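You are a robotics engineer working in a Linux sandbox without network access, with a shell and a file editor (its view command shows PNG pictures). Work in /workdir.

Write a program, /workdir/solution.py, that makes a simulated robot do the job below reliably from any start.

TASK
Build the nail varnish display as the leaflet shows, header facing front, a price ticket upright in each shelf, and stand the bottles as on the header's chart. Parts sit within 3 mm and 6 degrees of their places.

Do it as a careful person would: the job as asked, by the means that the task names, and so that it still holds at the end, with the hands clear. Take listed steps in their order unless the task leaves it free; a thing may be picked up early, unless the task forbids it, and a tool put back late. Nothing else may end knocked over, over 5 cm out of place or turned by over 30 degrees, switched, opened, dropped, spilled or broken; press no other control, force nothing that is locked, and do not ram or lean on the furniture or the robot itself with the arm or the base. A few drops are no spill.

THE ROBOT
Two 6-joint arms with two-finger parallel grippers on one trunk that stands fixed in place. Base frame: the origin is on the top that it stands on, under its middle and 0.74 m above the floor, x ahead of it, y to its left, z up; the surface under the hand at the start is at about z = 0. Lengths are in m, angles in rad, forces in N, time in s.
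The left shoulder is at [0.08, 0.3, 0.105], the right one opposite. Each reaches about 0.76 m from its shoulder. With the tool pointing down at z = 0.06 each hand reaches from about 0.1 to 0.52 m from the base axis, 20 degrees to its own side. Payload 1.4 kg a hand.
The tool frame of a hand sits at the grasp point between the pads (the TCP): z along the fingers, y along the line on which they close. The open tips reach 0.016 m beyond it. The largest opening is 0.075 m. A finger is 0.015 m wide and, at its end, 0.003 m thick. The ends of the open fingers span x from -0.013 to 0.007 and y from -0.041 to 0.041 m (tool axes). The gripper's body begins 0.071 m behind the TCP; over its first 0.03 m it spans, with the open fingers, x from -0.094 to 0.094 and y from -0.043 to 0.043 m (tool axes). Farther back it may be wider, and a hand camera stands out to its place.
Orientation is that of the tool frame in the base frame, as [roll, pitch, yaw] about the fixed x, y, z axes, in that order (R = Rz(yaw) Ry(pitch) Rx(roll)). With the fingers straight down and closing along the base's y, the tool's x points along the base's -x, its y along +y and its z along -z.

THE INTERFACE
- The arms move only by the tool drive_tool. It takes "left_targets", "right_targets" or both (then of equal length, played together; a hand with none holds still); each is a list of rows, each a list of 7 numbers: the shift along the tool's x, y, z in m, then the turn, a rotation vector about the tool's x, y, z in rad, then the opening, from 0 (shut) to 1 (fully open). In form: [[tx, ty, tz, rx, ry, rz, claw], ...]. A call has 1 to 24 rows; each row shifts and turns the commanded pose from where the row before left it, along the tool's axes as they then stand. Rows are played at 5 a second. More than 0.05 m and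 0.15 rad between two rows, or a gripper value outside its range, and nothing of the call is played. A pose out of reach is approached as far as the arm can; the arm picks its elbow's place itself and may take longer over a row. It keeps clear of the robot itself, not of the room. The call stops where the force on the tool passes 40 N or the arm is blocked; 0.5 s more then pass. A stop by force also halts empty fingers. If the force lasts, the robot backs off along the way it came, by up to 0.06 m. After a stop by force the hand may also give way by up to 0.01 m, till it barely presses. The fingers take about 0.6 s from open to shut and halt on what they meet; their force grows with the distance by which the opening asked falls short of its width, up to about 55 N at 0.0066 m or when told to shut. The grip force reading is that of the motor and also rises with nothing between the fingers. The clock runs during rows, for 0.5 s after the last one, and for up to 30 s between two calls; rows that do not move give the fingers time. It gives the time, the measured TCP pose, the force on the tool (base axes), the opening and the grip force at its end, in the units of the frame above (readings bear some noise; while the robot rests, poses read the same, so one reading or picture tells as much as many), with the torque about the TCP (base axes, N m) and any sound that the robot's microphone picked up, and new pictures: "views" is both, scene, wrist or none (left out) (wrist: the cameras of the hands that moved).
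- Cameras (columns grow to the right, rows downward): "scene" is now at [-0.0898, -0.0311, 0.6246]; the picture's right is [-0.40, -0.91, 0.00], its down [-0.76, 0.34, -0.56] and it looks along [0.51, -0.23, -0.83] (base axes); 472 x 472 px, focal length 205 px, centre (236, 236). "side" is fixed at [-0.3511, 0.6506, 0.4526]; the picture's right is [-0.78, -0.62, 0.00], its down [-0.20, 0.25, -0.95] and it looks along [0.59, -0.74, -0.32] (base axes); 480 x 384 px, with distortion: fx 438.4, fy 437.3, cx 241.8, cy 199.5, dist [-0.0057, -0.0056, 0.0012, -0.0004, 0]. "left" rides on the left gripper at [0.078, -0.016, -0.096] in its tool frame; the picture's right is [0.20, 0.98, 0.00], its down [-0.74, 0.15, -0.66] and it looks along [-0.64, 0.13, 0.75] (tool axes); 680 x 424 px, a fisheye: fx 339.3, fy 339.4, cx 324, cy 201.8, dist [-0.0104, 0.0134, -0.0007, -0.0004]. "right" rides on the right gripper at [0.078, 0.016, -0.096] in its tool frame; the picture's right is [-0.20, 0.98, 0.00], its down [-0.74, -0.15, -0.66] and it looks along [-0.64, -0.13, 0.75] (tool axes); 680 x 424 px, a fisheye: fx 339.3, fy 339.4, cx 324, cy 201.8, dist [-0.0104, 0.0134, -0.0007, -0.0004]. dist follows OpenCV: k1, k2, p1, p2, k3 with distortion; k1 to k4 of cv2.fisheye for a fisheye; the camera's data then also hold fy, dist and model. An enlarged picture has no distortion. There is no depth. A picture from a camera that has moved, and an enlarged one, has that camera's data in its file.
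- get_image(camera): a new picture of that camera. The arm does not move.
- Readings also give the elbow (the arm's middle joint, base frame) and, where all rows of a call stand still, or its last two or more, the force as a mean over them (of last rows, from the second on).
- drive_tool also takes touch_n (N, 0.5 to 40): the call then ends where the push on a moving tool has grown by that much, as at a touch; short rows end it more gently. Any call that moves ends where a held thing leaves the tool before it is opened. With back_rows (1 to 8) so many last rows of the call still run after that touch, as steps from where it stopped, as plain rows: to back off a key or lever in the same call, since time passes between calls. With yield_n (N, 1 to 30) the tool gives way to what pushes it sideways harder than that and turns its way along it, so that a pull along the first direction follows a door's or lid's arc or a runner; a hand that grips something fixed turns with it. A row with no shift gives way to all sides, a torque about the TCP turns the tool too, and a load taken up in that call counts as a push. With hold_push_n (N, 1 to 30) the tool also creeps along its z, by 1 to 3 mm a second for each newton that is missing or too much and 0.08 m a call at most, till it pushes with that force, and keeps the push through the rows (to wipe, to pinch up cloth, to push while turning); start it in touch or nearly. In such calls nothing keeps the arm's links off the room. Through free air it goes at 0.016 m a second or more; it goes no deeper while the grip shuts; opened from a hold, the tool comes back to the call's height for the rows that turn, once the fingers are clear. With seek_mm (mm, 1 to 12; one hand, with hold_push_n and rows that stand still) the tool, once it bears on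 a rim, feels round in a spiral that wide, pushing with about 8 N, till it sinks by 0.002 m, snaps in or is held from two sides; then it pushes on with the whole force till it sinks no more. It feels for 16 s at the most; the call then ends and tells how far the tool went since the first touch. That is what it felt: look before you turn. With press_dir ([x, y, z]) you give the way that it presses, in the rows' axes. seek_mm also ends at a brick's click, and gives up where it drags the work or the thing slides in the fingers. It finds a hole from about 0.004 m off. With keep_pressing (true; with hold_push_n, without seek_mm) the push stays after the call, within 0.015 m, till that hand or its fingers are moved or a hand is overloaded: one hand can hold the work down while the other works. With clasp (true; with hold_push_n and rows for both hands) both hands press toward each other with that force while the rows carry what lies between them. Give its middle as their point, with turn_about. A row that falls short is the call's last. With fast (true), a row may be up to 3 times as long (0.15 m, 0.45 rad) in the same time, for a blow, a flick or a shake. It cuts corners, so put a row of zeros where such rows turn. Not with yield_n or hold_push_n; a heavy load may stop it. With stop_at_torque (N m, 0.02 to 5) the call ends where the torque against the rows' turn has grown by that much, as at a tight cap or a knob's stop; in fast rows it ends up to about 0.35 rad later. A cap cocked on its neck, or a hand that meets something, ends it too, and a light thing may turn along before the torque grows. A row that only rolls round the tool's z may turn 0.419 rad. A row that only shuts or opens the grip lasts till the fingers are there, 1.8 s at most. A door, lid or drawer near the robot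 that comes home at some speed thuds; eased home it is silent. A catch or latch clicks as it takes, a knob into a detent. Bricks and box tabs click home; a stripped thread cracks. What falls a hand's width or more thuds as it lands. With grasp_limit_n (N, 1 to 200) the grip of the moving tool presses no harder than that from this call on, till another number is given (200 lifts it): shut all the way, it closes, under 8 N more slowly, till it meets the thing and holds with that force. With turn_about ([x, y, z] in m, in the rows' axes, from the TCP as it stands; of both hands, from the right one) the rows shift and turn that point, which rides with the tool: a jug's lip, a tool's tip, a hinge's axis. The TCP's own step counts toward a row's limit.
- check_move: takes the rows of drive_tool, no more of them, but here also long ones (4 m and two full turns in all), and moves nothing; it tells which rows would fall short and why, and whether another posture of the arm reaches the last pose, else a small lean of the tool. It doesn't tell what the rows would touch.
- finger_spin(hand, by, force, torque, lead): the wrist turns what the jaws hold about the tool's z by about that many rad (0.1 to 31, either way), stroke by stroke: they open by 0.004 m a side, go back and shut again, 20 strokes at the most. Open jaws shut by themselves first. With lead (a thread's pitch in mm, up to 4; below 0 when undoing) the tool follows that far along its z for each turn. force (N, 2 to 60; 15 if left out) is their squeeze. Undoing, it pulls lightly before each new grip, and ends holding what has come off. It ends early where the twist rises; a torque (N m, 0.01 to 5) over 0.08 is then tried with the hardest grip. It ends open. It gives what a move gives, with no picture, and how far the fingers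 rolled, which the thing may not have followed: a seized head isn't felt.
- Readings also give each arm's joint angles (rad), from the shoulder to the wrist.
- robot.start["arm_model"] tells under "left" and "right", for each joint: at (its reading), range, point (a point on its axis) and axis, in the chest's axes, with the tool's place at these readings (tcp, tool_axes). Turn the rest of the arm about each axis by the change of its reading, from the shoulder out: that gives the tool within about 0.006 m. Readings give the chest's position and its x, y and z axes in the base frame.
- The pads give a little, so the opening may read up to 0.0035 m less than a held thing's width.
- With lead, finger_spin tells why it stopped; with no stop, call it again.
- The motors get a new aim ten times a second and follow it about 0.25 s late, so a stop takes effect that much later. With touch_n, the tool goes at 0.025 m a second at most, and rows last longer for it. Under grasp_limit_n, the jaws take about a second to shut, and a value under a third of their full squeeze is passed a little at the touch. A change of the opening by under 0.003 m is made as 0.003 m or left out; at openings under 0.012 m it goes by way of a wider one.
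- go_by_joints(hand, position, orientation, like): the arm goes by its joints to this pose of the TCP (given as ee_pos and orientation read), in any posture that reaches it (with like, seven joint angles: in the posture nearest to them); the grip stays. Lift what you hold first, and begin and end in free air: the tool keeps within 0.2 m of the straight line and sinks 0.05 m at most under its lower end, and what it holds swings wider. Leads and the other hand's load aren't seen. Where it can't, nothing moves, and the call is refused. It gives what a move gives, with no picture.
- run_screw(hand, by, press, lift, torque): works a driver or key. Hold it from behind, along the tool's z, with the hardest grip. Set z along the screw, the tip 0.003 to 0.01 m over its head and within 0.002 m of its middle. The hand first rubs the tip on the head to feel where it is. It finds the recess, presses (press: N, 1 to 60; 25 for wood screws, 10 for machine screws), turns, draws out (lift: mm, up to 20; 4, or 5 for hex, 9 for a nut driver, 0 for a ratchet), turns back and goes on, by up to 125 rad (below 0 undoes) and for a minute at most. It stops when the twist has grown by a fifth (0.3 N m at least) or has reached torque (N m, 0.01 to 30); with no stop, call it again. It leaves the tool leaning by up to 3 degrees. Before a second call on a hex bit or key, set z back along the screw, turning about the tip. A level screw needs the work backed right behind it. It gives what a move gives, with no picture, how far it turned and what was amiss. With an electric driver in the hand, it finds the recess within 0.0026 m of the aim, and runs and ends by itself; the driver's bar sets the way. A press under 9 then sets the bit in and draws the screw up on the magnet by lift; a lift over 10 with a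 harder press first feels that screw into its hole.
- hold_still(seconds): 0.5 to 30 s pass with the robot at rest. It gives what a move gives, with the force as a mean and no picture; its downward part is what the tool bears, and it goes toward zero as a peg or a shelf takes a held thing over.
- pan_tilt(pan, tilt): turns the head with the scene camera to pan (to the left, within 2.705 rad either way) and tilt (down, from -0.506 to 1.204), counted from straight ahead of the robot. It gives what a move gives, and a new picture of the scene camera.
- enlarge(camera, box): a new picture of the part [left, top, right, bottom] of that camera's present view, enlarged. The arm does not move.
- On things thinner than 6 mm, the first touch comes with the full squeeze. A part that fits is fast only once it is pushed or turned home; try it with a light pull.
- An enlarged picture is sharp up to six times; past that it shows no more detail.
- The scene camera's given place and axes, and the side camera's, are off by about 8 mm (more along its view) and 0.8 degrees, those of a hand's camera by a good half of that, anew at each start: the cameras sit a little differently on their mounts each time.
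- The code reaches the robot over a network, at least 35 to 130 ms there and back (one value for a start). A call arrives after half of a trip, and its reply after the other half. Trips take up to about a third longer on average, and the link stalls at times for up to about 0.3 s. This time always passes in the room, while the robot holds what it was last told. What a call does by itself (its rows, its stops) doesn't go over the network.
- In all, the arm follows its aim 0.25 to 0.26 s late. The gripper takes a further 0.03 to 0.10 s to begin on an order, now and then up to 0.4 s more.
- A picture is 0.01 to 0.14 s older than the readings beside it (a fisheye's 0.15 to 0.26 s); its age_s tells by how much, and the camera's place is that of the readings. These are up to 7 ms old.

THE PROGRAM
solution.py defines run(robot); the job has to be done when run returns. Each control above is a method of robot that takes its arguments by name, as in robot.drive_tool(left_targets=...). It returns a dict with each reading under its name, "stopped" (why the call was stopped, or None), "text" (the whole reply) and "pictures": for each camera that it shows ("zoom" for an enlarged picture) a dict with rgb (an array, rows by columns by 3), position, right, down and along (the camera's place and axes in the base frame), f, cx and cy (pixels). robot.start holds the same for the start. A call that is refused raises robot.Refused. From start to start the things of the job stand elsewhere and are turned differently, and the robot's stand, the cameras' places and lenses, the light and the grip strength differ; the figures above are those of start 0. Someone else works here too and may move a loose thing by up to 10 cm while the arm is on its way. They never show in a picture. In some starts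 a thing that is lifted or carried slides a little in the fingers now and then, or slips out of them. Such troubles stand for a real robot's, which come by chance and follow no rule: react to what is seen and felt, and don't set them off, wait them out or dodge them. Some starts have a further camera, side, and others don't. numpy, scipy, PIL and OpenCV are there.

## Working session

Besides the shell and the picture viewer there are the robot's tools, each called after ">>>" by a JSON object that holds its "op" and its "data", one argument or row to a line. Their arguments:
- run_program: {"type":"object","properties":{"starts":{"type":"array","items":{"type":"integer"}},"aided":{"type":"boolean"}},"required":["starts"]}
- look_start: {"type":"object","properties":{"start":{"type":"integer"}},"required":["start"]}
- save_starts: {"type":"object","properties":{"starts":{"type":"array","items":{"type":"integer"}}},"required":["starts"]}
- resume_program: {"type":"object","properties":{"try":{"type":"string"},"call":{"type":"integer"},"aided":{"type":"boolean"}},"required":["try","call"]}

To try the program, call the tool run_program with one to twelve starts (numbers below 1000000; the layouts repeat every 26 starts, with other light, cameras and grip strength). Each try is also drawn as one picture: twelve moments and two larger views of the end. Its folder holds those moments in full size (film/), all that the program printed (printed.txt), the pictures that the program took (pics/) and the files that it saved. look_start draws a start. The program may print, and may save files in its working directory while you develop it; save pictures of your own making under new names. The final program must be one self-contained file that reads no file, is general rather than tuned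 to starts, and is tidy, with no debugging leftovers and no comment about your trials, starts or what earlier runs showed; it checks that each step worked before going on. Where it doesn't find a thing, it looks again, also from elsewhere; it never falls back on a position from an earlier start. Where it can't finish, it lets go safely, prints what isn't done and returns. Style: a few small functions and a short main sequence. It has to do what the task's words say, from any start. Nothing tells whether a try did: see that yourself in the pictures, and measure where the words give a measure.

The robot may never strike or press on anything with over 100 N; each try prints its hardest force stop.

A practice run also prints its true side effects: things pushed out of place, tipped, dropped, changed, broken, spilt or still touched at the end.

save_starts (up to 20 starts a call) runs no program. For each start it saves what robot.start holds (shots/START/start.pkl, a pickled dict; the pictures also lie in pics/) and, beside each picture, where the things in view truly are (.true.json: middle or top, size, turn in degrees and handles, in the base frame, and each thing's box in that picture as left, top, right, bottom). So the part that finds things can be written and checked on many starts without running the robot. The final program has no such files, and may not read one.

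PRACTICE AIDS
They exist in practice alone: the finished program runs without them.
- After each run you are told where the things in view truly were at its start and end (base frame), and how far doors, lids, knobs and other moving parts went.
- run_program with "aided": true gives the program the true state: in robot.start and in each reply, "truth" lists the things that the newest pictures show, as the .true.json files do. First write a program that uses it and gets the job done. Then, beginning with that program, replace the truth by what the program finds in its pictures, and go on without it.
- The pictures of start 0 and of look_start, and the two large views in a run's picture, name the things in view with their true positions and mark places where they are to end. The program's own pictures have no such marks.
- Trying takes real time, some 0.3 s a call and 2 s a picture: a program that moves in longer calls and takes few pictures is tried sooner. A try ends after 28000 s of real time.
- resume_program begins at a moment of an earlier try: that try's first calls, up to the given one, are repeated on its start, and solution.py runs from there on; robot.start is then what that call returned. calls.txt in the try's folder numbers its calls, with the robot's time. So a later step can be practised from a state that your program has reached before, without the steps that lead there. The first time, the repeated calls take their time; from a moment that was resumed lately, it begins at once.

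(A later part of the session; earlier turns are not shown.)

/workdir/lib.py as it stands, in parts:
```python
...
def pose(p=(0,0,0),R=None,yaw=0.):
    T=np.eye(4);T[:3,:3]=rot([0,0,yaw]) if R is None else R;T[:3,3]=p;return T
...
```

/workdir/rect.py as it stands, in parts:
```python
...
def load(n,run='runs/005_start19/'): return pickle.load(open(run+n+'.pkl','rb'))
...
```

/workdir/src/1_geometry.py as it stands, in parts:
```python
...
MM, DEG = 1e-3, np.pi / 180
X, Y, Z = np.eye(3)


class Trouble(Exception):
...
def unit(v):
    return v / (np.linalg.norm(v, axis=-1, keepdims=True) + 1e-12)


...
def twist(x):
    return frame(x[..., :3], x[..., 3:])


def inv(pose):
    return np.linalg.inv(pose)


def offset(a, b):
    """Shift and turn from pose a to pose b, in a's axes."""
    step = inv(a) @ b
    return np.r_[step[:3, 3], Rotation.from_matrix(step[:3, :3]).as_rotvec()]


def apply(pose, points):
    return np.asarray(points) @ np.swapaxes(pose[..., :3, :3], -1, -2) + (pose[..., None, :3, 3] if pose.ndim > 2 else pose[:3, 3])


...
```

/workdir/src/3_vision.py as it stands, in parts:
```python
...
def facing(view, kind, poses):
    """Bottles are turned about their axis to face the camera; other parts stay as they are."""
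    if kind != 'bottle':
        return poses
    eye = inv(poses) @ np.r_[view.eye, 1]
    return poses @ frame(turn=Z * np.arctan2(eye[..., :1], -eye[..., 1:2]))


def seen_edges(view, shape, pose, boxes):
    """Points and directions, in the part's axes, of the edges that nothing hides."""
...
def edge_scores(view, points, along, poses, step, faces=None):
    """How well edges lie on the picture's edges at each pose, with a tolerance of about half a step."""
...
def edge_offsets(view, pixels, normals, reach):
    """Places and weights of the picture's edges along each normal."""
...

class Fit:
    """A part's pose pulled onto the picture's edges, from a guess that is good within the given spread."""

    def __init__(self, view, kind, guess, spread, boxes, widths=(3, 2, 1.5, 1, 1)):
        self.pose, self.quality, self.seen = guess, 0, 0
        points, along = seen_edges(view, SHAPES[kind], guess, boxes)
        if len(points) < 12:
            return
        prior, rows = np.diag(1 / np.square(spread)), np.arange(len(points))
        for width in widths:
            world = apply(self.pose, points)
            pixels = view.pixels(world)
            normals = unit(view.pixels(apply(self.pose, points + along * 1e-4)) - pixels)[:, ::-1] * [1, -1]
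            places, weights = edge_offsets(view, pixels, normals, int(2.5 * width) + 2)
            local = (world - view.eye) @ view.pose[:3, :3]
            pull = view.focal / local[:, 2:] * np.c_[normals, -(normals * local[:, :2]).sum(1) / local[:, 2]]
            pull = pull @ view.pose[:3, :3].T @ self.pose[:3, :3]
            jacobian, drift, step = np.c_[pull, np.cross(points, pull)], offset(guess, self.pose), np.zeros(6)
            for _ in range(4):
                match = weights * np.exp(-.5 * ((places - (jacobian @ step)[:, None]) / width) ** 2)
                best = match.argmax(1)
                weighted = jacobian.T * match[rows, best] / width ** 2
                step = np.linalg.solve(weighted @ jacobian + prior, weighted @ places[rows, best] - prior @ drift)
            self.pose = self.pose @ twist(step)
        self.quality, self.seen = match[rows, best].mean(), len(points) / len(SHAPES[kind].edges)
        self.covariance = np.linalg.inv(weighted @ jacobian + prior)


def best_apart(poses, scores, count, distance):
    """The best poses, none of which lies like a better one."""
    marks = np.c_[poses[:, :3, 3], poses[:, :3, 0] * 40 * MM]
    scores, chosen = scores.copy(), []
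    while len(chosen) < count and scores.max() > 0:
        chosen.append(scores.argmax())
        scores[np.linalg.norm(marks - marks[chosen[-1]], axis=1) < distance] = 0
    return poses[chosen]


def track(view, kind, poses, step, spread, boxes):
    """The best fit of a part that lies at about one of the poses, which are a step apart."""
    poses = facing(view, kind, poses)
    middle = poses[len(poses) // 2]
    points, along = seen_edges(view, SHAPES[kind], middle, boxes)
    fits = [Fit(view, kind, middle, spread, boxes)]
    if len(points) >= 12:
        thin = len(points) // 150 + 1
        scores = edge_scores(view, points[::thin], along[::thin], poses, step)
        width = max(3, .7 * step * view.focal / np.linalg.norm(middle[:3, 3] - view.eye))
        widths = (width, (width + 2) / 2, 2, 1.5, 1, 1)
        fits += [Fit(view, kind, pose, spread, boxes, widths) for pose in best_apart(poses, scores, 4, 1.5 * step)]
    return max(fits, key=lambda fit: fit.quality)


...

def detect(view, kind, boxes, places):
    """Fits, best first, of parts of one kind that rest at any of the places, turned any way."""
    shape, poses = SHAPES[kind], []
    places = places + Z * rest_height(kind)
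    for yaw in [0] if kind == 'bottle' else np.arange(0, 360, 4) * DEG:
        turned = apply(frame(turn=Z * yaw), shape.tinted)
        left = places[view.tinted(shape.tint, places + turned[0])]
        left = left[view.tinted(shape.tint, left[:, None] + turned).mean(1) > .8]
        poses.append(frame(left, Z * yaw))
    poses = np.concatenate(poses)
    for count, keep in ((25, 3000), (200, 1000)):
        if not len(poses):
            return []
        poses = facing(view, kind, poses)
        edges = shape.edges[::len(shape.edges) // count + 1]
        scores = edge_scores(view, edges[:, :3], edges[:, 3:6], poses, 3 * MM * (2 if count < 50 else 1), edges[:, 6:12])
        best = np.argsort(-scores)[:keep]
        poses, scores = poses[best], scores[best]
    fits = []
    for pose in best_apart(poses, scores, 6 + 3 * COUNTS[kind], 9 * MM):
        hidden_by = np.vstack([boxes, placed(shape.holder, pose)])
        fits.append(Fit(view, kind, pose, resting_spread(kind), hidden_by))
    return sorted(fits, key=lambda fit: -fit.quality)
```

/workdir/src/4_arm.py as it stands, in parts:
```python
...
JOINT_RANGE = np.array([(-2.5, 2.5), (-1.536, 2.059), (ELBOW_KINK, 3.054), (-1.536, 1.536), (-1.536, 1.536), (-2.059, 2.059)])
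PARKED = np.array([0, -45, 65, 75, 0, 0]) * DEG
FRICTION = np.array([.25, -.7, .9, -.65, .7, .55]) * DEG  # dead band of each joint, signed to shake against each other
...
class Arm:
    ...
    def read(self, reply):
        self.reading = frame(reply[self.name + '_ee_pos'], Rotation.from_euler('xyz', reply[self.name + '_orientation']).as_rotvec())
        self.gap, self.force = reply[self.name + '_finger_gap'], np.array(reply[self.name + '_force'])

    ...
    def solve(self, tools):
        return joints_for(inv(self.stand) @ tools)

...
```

View /workdir/pics/m1.png

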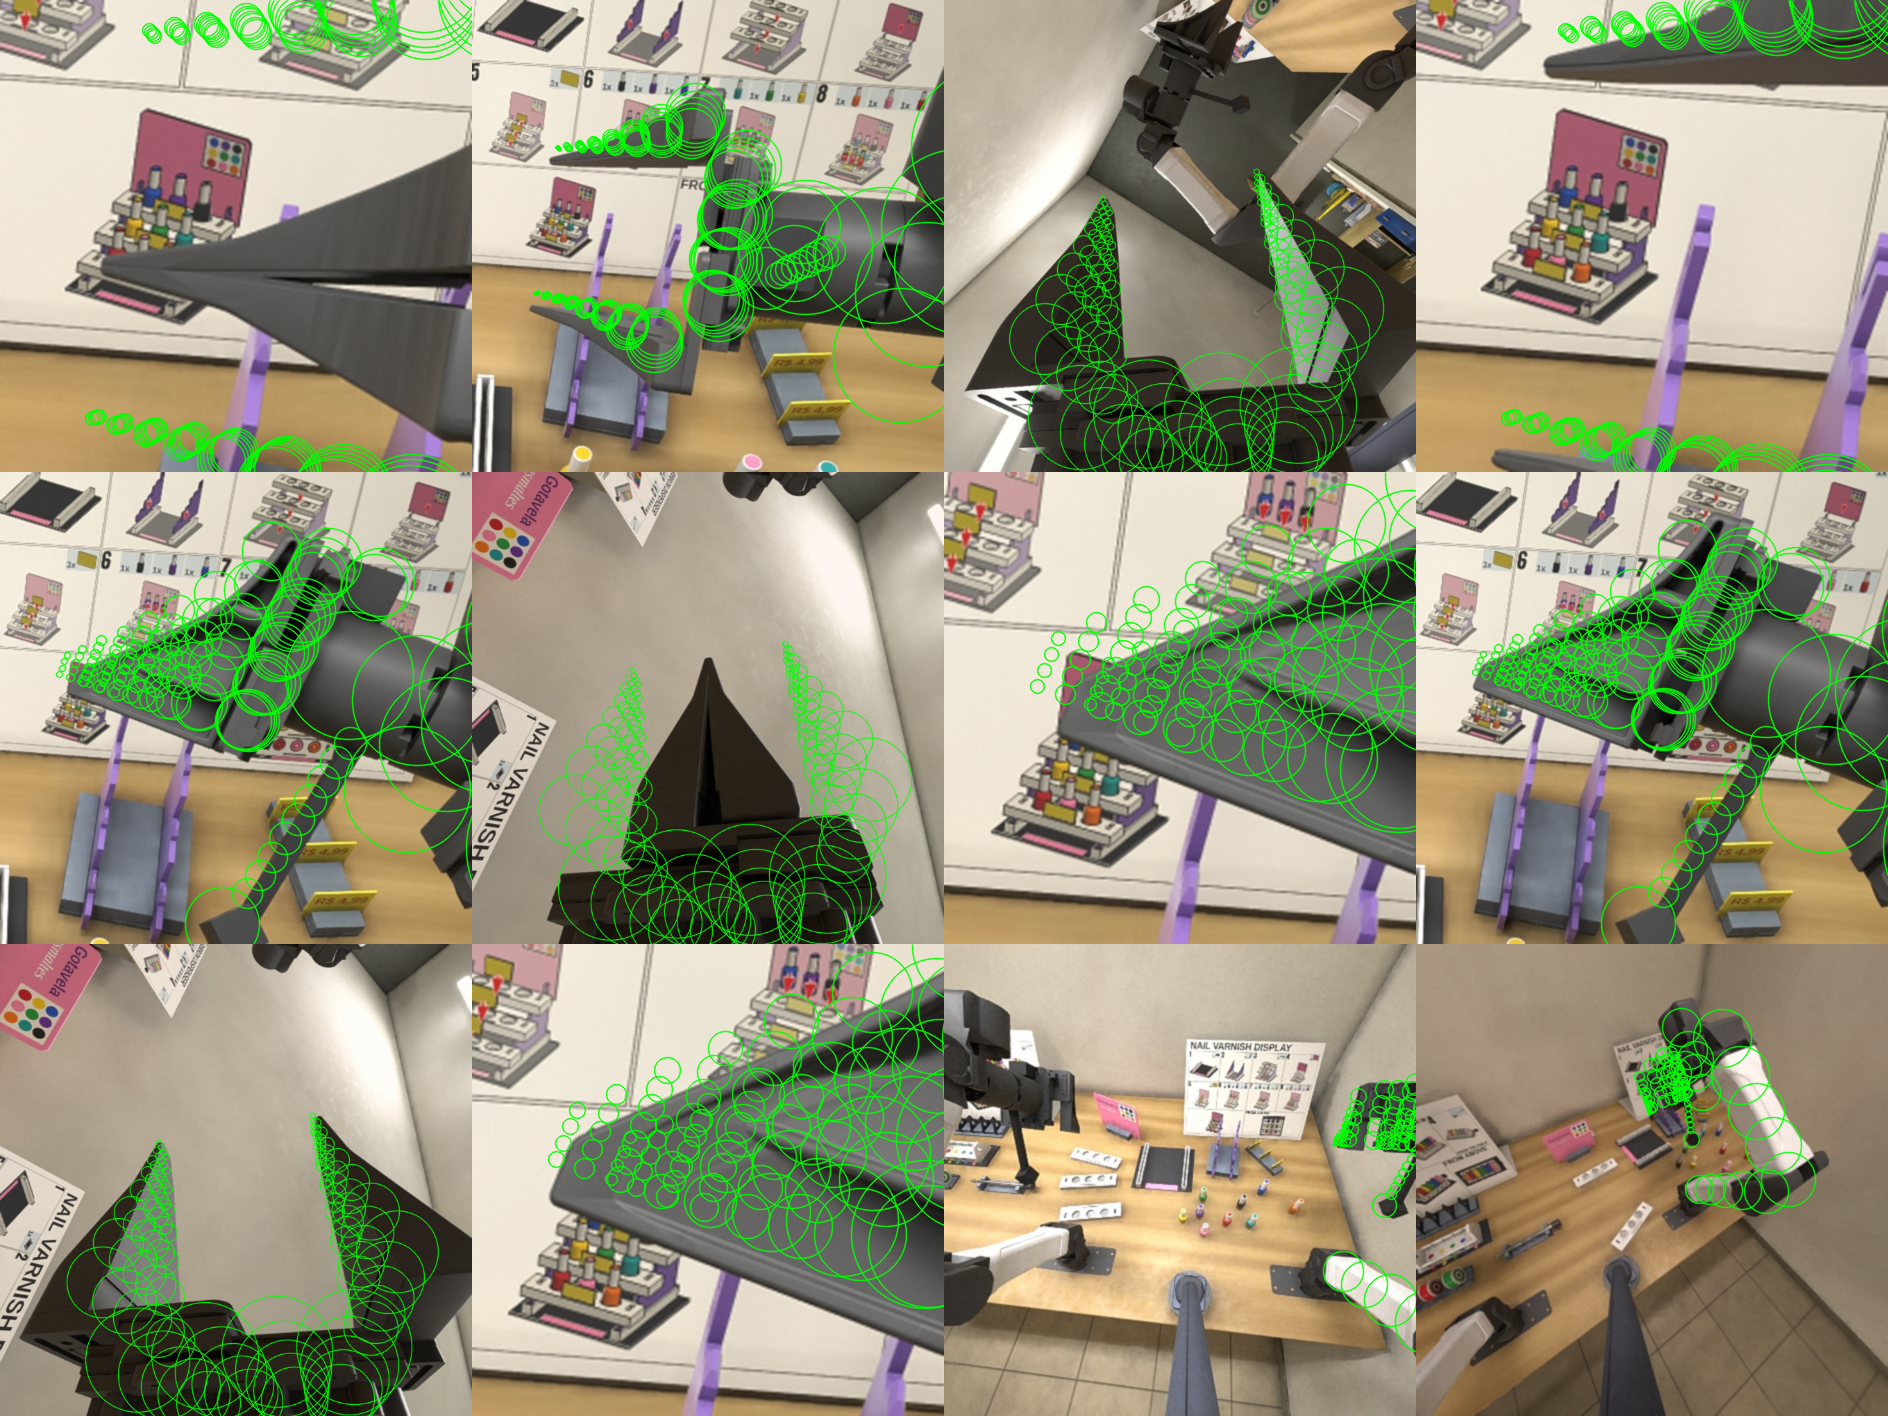

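View /workdir/pics/lay.png

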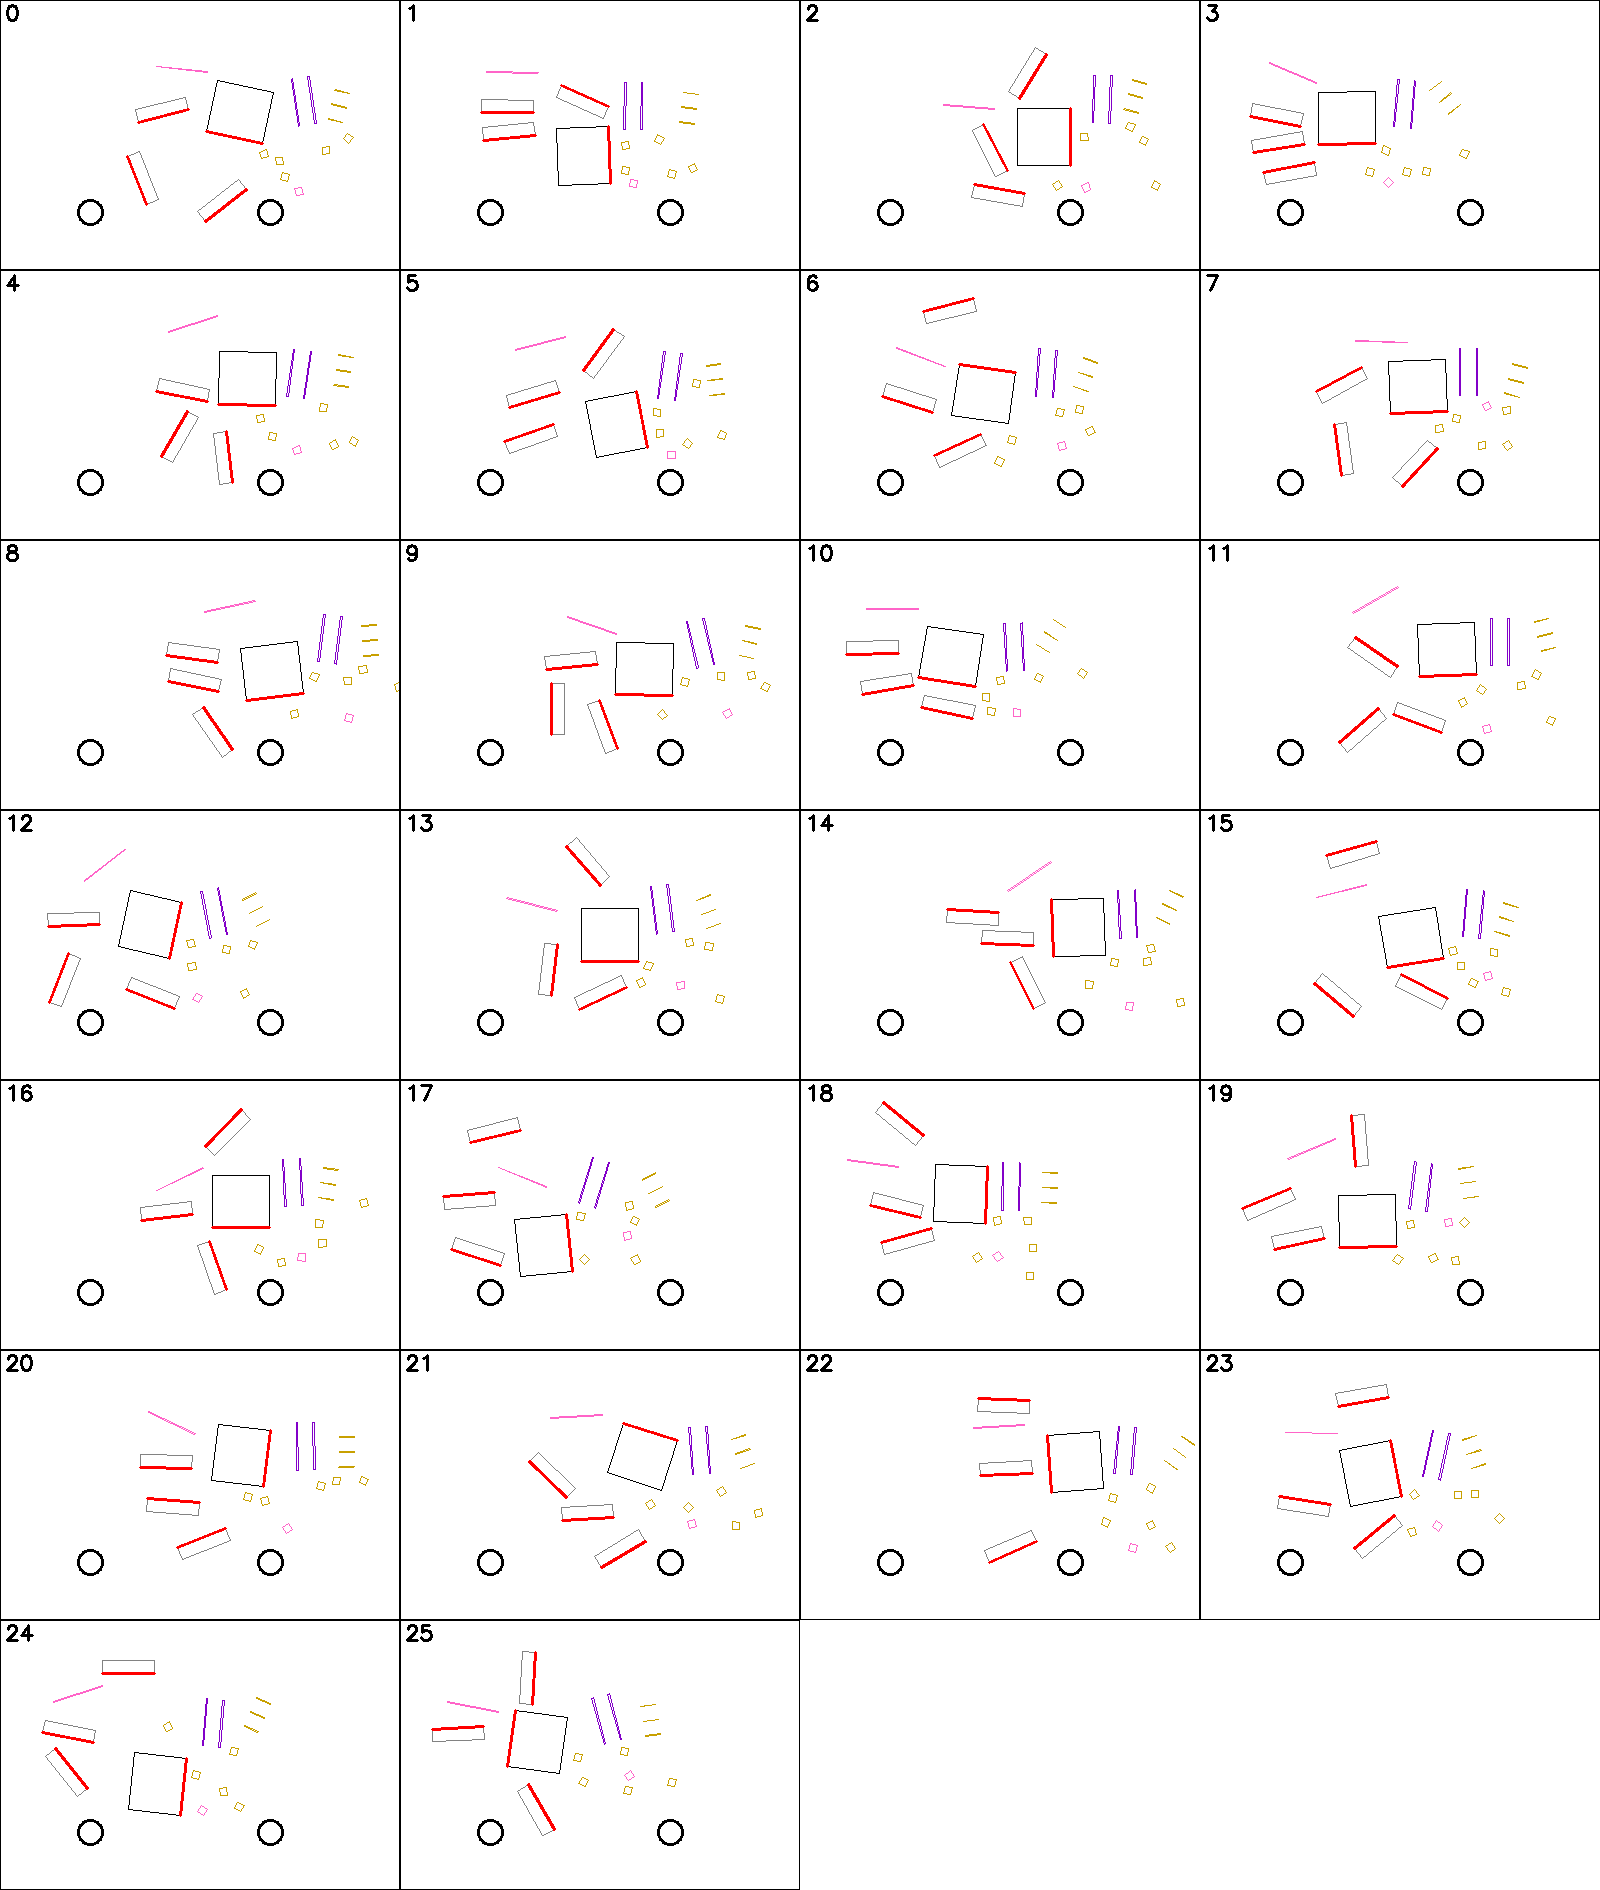

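```bash
cd /workdir; python3 - <<'EOF'
import re
p='src/3_vision.py';s=open(p).read()
a=s.index('class Fit:');b=s.index('def best_apart')
s=s[:a]+'''class Fit:
    """A part's pose pulled onto the picture's edges, from a guess that is good within the given covariance."""

    def __init__(self, view, kind, guess, covariance, boxes, widths=(4, 3, 2, 1.5, 1, 1)):
        self.pose, self.quality, self.seen = guess, 0, 0
        points, along = seen_edges(view, SHAPES[kind], guess, boxes)
        if len(points) < 12:
            return
        prior, rows = 4 * np.linalg.inv(covariance), np.arange(len(points))
        for width in widths:
            world = apply(self.pose, points)
            pixels = view.pixels(world)
            normals = unit(view.pixels(apply(self.pose, points + along * 1e-4)) - pixels)[:, ::-1] * [1, -1]
            places, weights = edge_offsets(view, pixels, normals, int(2.5 * width) + 2)
            local = (world - view.eye) @ view.pose[:3, :3]
            pull = view.focal / local[:, 2:] * np.c_[normals, -(normals * local[:, :2]).sum(1) / local[:, 2]]
            pull = pull @ view.pose[:3, :3].T @ self.pose[:3, :3]
            jacobian, drift, step = np.c_[pull, np.cross(points, pull)], offset(guess, self.pose), np.zeros(6)
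            for _ in range(4):
                match = weights * np.exp(-.5 * ((places - (jacobian @ step)[:, None]) / width) ** 2)
                best = match.argmax(1)
                weighted = jacobian.T * match[rows, best] / width ** 2
                step = np.linalg.solve(weighted @ jacobian + prior, weighted @ places[rows, best] - prior @ drift)
            self.pose = self.pose @ twist(step)
        self.quality, self.seen = match[rows, best].mean(), len(points) / len(SHAPES[kind].edges)
        self.covariance = 4 * np.linalg.inv(weighted @ jacobian + prior)


'''+s[b:]
a=s.index('def track');b=s.index('def detect')
s=s[:a]+'''def track(view, kind, guess, covariance, boxes):
    """The best fit among poses that are drawn ever more closely round the guess."""
    guess = facing(view, kind, guess)
    points, along = seen_edges(view, SHAPES[kind], guess, boxes)
    starts = [guess]
    if len(points) >= 12:
        thin, root = len(points) // 120 + 1, np.linalg.cholesky(covariance)
        step = np.sqrt(np.trace(covariance[:3, :3]) + np.trace(covariance[3:, 3:]) * (points ** 2).sum(1).mean()) / 4
        draws = np.zeros((30, 6))
        for scale in .4 ** np.arange(1 + max(0, np.log(step / MM) / np.log(2.5))):
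            draws = np.repeat(draws, int(30 + 120 * scale * min(1, step / (8 * MM))), 0)
            draws += scale * RANDOM.normal(size=draws.shape) @ root.T
            scores = edge_scores(view, points[::thin], along[::thin], guess @ twist(draws), step * scale)
            draws = draws[np.argsort(-scores)[:30]]
        starts += list(best_apart(guess @ twist(draws), np.arange(30., 0, -1), 4, MM))
    fits = [Fit(view, kind, start, covariance, boxes, (3, 2, 1.5, 1, 1)) for start in starts]
    drifts = [offset(guess, fit.pose) for fit in fits]
    return fits[np.argmax([fit.quality - .004 * drift @ np.linalg.solve(covariance, drift) for fit, drift in zip(fits, drifts)])]


def spread(shifts, turns):
    """A covariance from deviations in mm and degrees."""
    return np.diag(np.r_[np.multiply(shifts, MM), np.multiply(turns, DEG)] ** 2)


def resting_spread(kind):
    leans = {'side': (1, 2), 'header': (2, 1), 'ticket': (4, 1)}.get(kind, (.7, .7))
    return spread((4, 4, 2), (*leans, .01 if kind == 'bottle' else 2))


'''+s[b:]
open(p,'w').write(s)

p='src/1_geometry.py';s=open(p).read()
s=s.replace("X, Y, Z = np.eye(3)\n","X, Y, Z = np.eye(3)\nRANDOM = np.random.default_rng(0)\n")
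open(p,'w').write(s)

p='src/4_arm.py';s=open(p).read()
s=s.replace("PARKED = np.array([0, -45, 65, 75, 0, 0]) * DEG","PARKED = np.array([0, -32, 70, 60, 0, 0]) * DEG")
open(p,'w').write(s)
EOF
python3 - <<'EOF'
import pickle
st=pickle.load(open('/workdir/shots/19/start.pkl','rb'))
print([k for k in st]);print({k:(v if k!='rgb' else v.shape) for k,v in st['pictures']['right'].items()})
o=pickle.load(open('/workdir/runs/010_start3/survey.pkl','rb'))
print(len(o['tiles']),{k:(v if k!='rgb' else v.shape) for k,v in o['tiles'][0].items()});print({k:(v if k!='rgb' else v.shape) for k,v in o['wrist'][0][0].items()})
EOF
cat runs/010_start3/calls.txt | cut -c1-150 | head -30; ls runs/010_start3; cat shots/19/pics/000_scene.true.json | head -c 1500
```

```text
['stopped', 'text', 'time_s', 'left_ee_pos', 'left_orientation', 'left_force', 'left_ft_torque', 'left_finger_gap', 'left_gripper_force', 'left_joint angles', 'left_elbow', 'right_ee_pos', 'right_orientation', 'right_force', 'right_ft_torque', 'right_finger_gap', 'right_gripper_force', 'right_joint angles', 'right_elbow', 'chest position', 'chest axes', 'head pan, tilt', 'pictures', 'arm_model']
{'position': array([ 0.3211, -0.2797,  0.2203]), 'right': array([0.2061, 0.9785, 0.0059]), 'down': array([ 0.7531, -0.1625,  0.6375]), 'along': array([ 0.6247, -0.1269, -0.7704]), 'f': 339.3, 'cx': 324.0, 'cy': 201.8, 'fy': 339.4, 'dist': array([-0.0104,  0.0134, -0.0007, -0.0004]), 'model': 'fisheye', 'age_s': 0.171, 'rgb': (424, 680, 3)}
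12 {'position': array([-0.0836,  0.0075,  0.6245]), 'right': array([ 0.0976, -0.9952,  0.    ]), 'down': array([-0.8268, -0.0811, -0.5566]), 'along': array([ 0.5539,  0.0543, -0.8308]), 'f': 934.8, 'cx': 944.0, 'cy': 708.0, 'age_s': 0.038, 'rgb': (472, 472, 3)}
1 2.2 s drive_tool
2 5.7 s drive_tool
3 6.9 s drive_tool
4 9.0 s drive_tool
5 12.2 s drive_tool
6 13.3 s drive_tool
7 13.4 s get_image
8 13.4 s enlarge
9 13.5 s enlarge
10 13.5 s enlarge
11 13.6 s enlarge
12 13.6 s enlarge
13 13.7 s enlarge
14 13.7 s enlarge
15 13.8 s enlarge
16 13.8 s enlarge
17 13.9 s enlarge
18 13.9 s enlarge
19 14.0 s enlarge
20 14.1 s enlarge
21 14.1 s enlarge
calls.txt
film
film.png
pics
printed.txt
solution.py
survey.pkl
{"time_s": 0.0, "things": [{"name": "black display base", "centre": [0.298, 0.041, 0.013], "size": [0.19, 0.174, 0.025], "yaw": -89.0, "tilt": 0, "foot_top_z": [0.0, 0.025], "box": [210, 224, 265, 270]}, {"name": "purple stepped side", "centre": [0.415, -0.108, 0.062], "size": [0.005, 0.158, 0.112], "yaw": -97.0, "tilt": 0, "foot_top_z": [0.006, 0.118], "box": [276, 190, 288, 241]}, {"name": "purple stepped side", "centre": [0.408, -0.164, 0.062], "size": [0.005, 0.158, 0.112], "yaw": -97.0, "tilt": 0, "foot_top_z": [0.006, 0.118], "box": [292, 193, 303, 244]}, {"name": "white shelf bar", "centre": [0.241, 0.273, 0.008], "size": [0.172, 0.043, 0.016], "yaw": -78.0, "tilt": 0, "foot_top_z": [0.0, 0.016], "box": [148, 245, 198, 261]}, {"name": "white shelf bar", "centre": [0.353, 0.37, 0.008], "size": [0.172, 0.043, 0.016], "yaw": 113.0, "tilt": 0, "foot_top_z": [0.0, 0.016], "box": [138, 216, 181, 236]}, {"name": "white shelf bar", "centre": [0.565, 0.067, 0.008], "size": [0.172, 0.043, 0.016], "yaw": -175.0, "tilt": 0, "foot_top_z": [0.0, 0.016], "box": [234, 181, 245, 210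]}, {"name": "pink header card", "centre": [0.536, 0.228, 0.074], "size": [0.172, 0.003, 0.135], "yaw": -67.0, "tilt": 2, "foot_top_z": [0.006, 0.141], "box": [178, 167, 222, 201]}, {"name": "yellow price ticket", "centre": [0.375, -0.302, 0.023], "size": [0.05, 0.002, 0.033], "yaw": -81.0, "tilt": 0, "foot_top_z": [0.006, 0.039], "box": [325, 232, 341, 238]}, {"name": "yellow price ticket", "centre": [0.425Traceback (most recent call last):
  File "<stdin>", line 5, in <module>
AttributeError: 'str' object has no attribute 'items'
```

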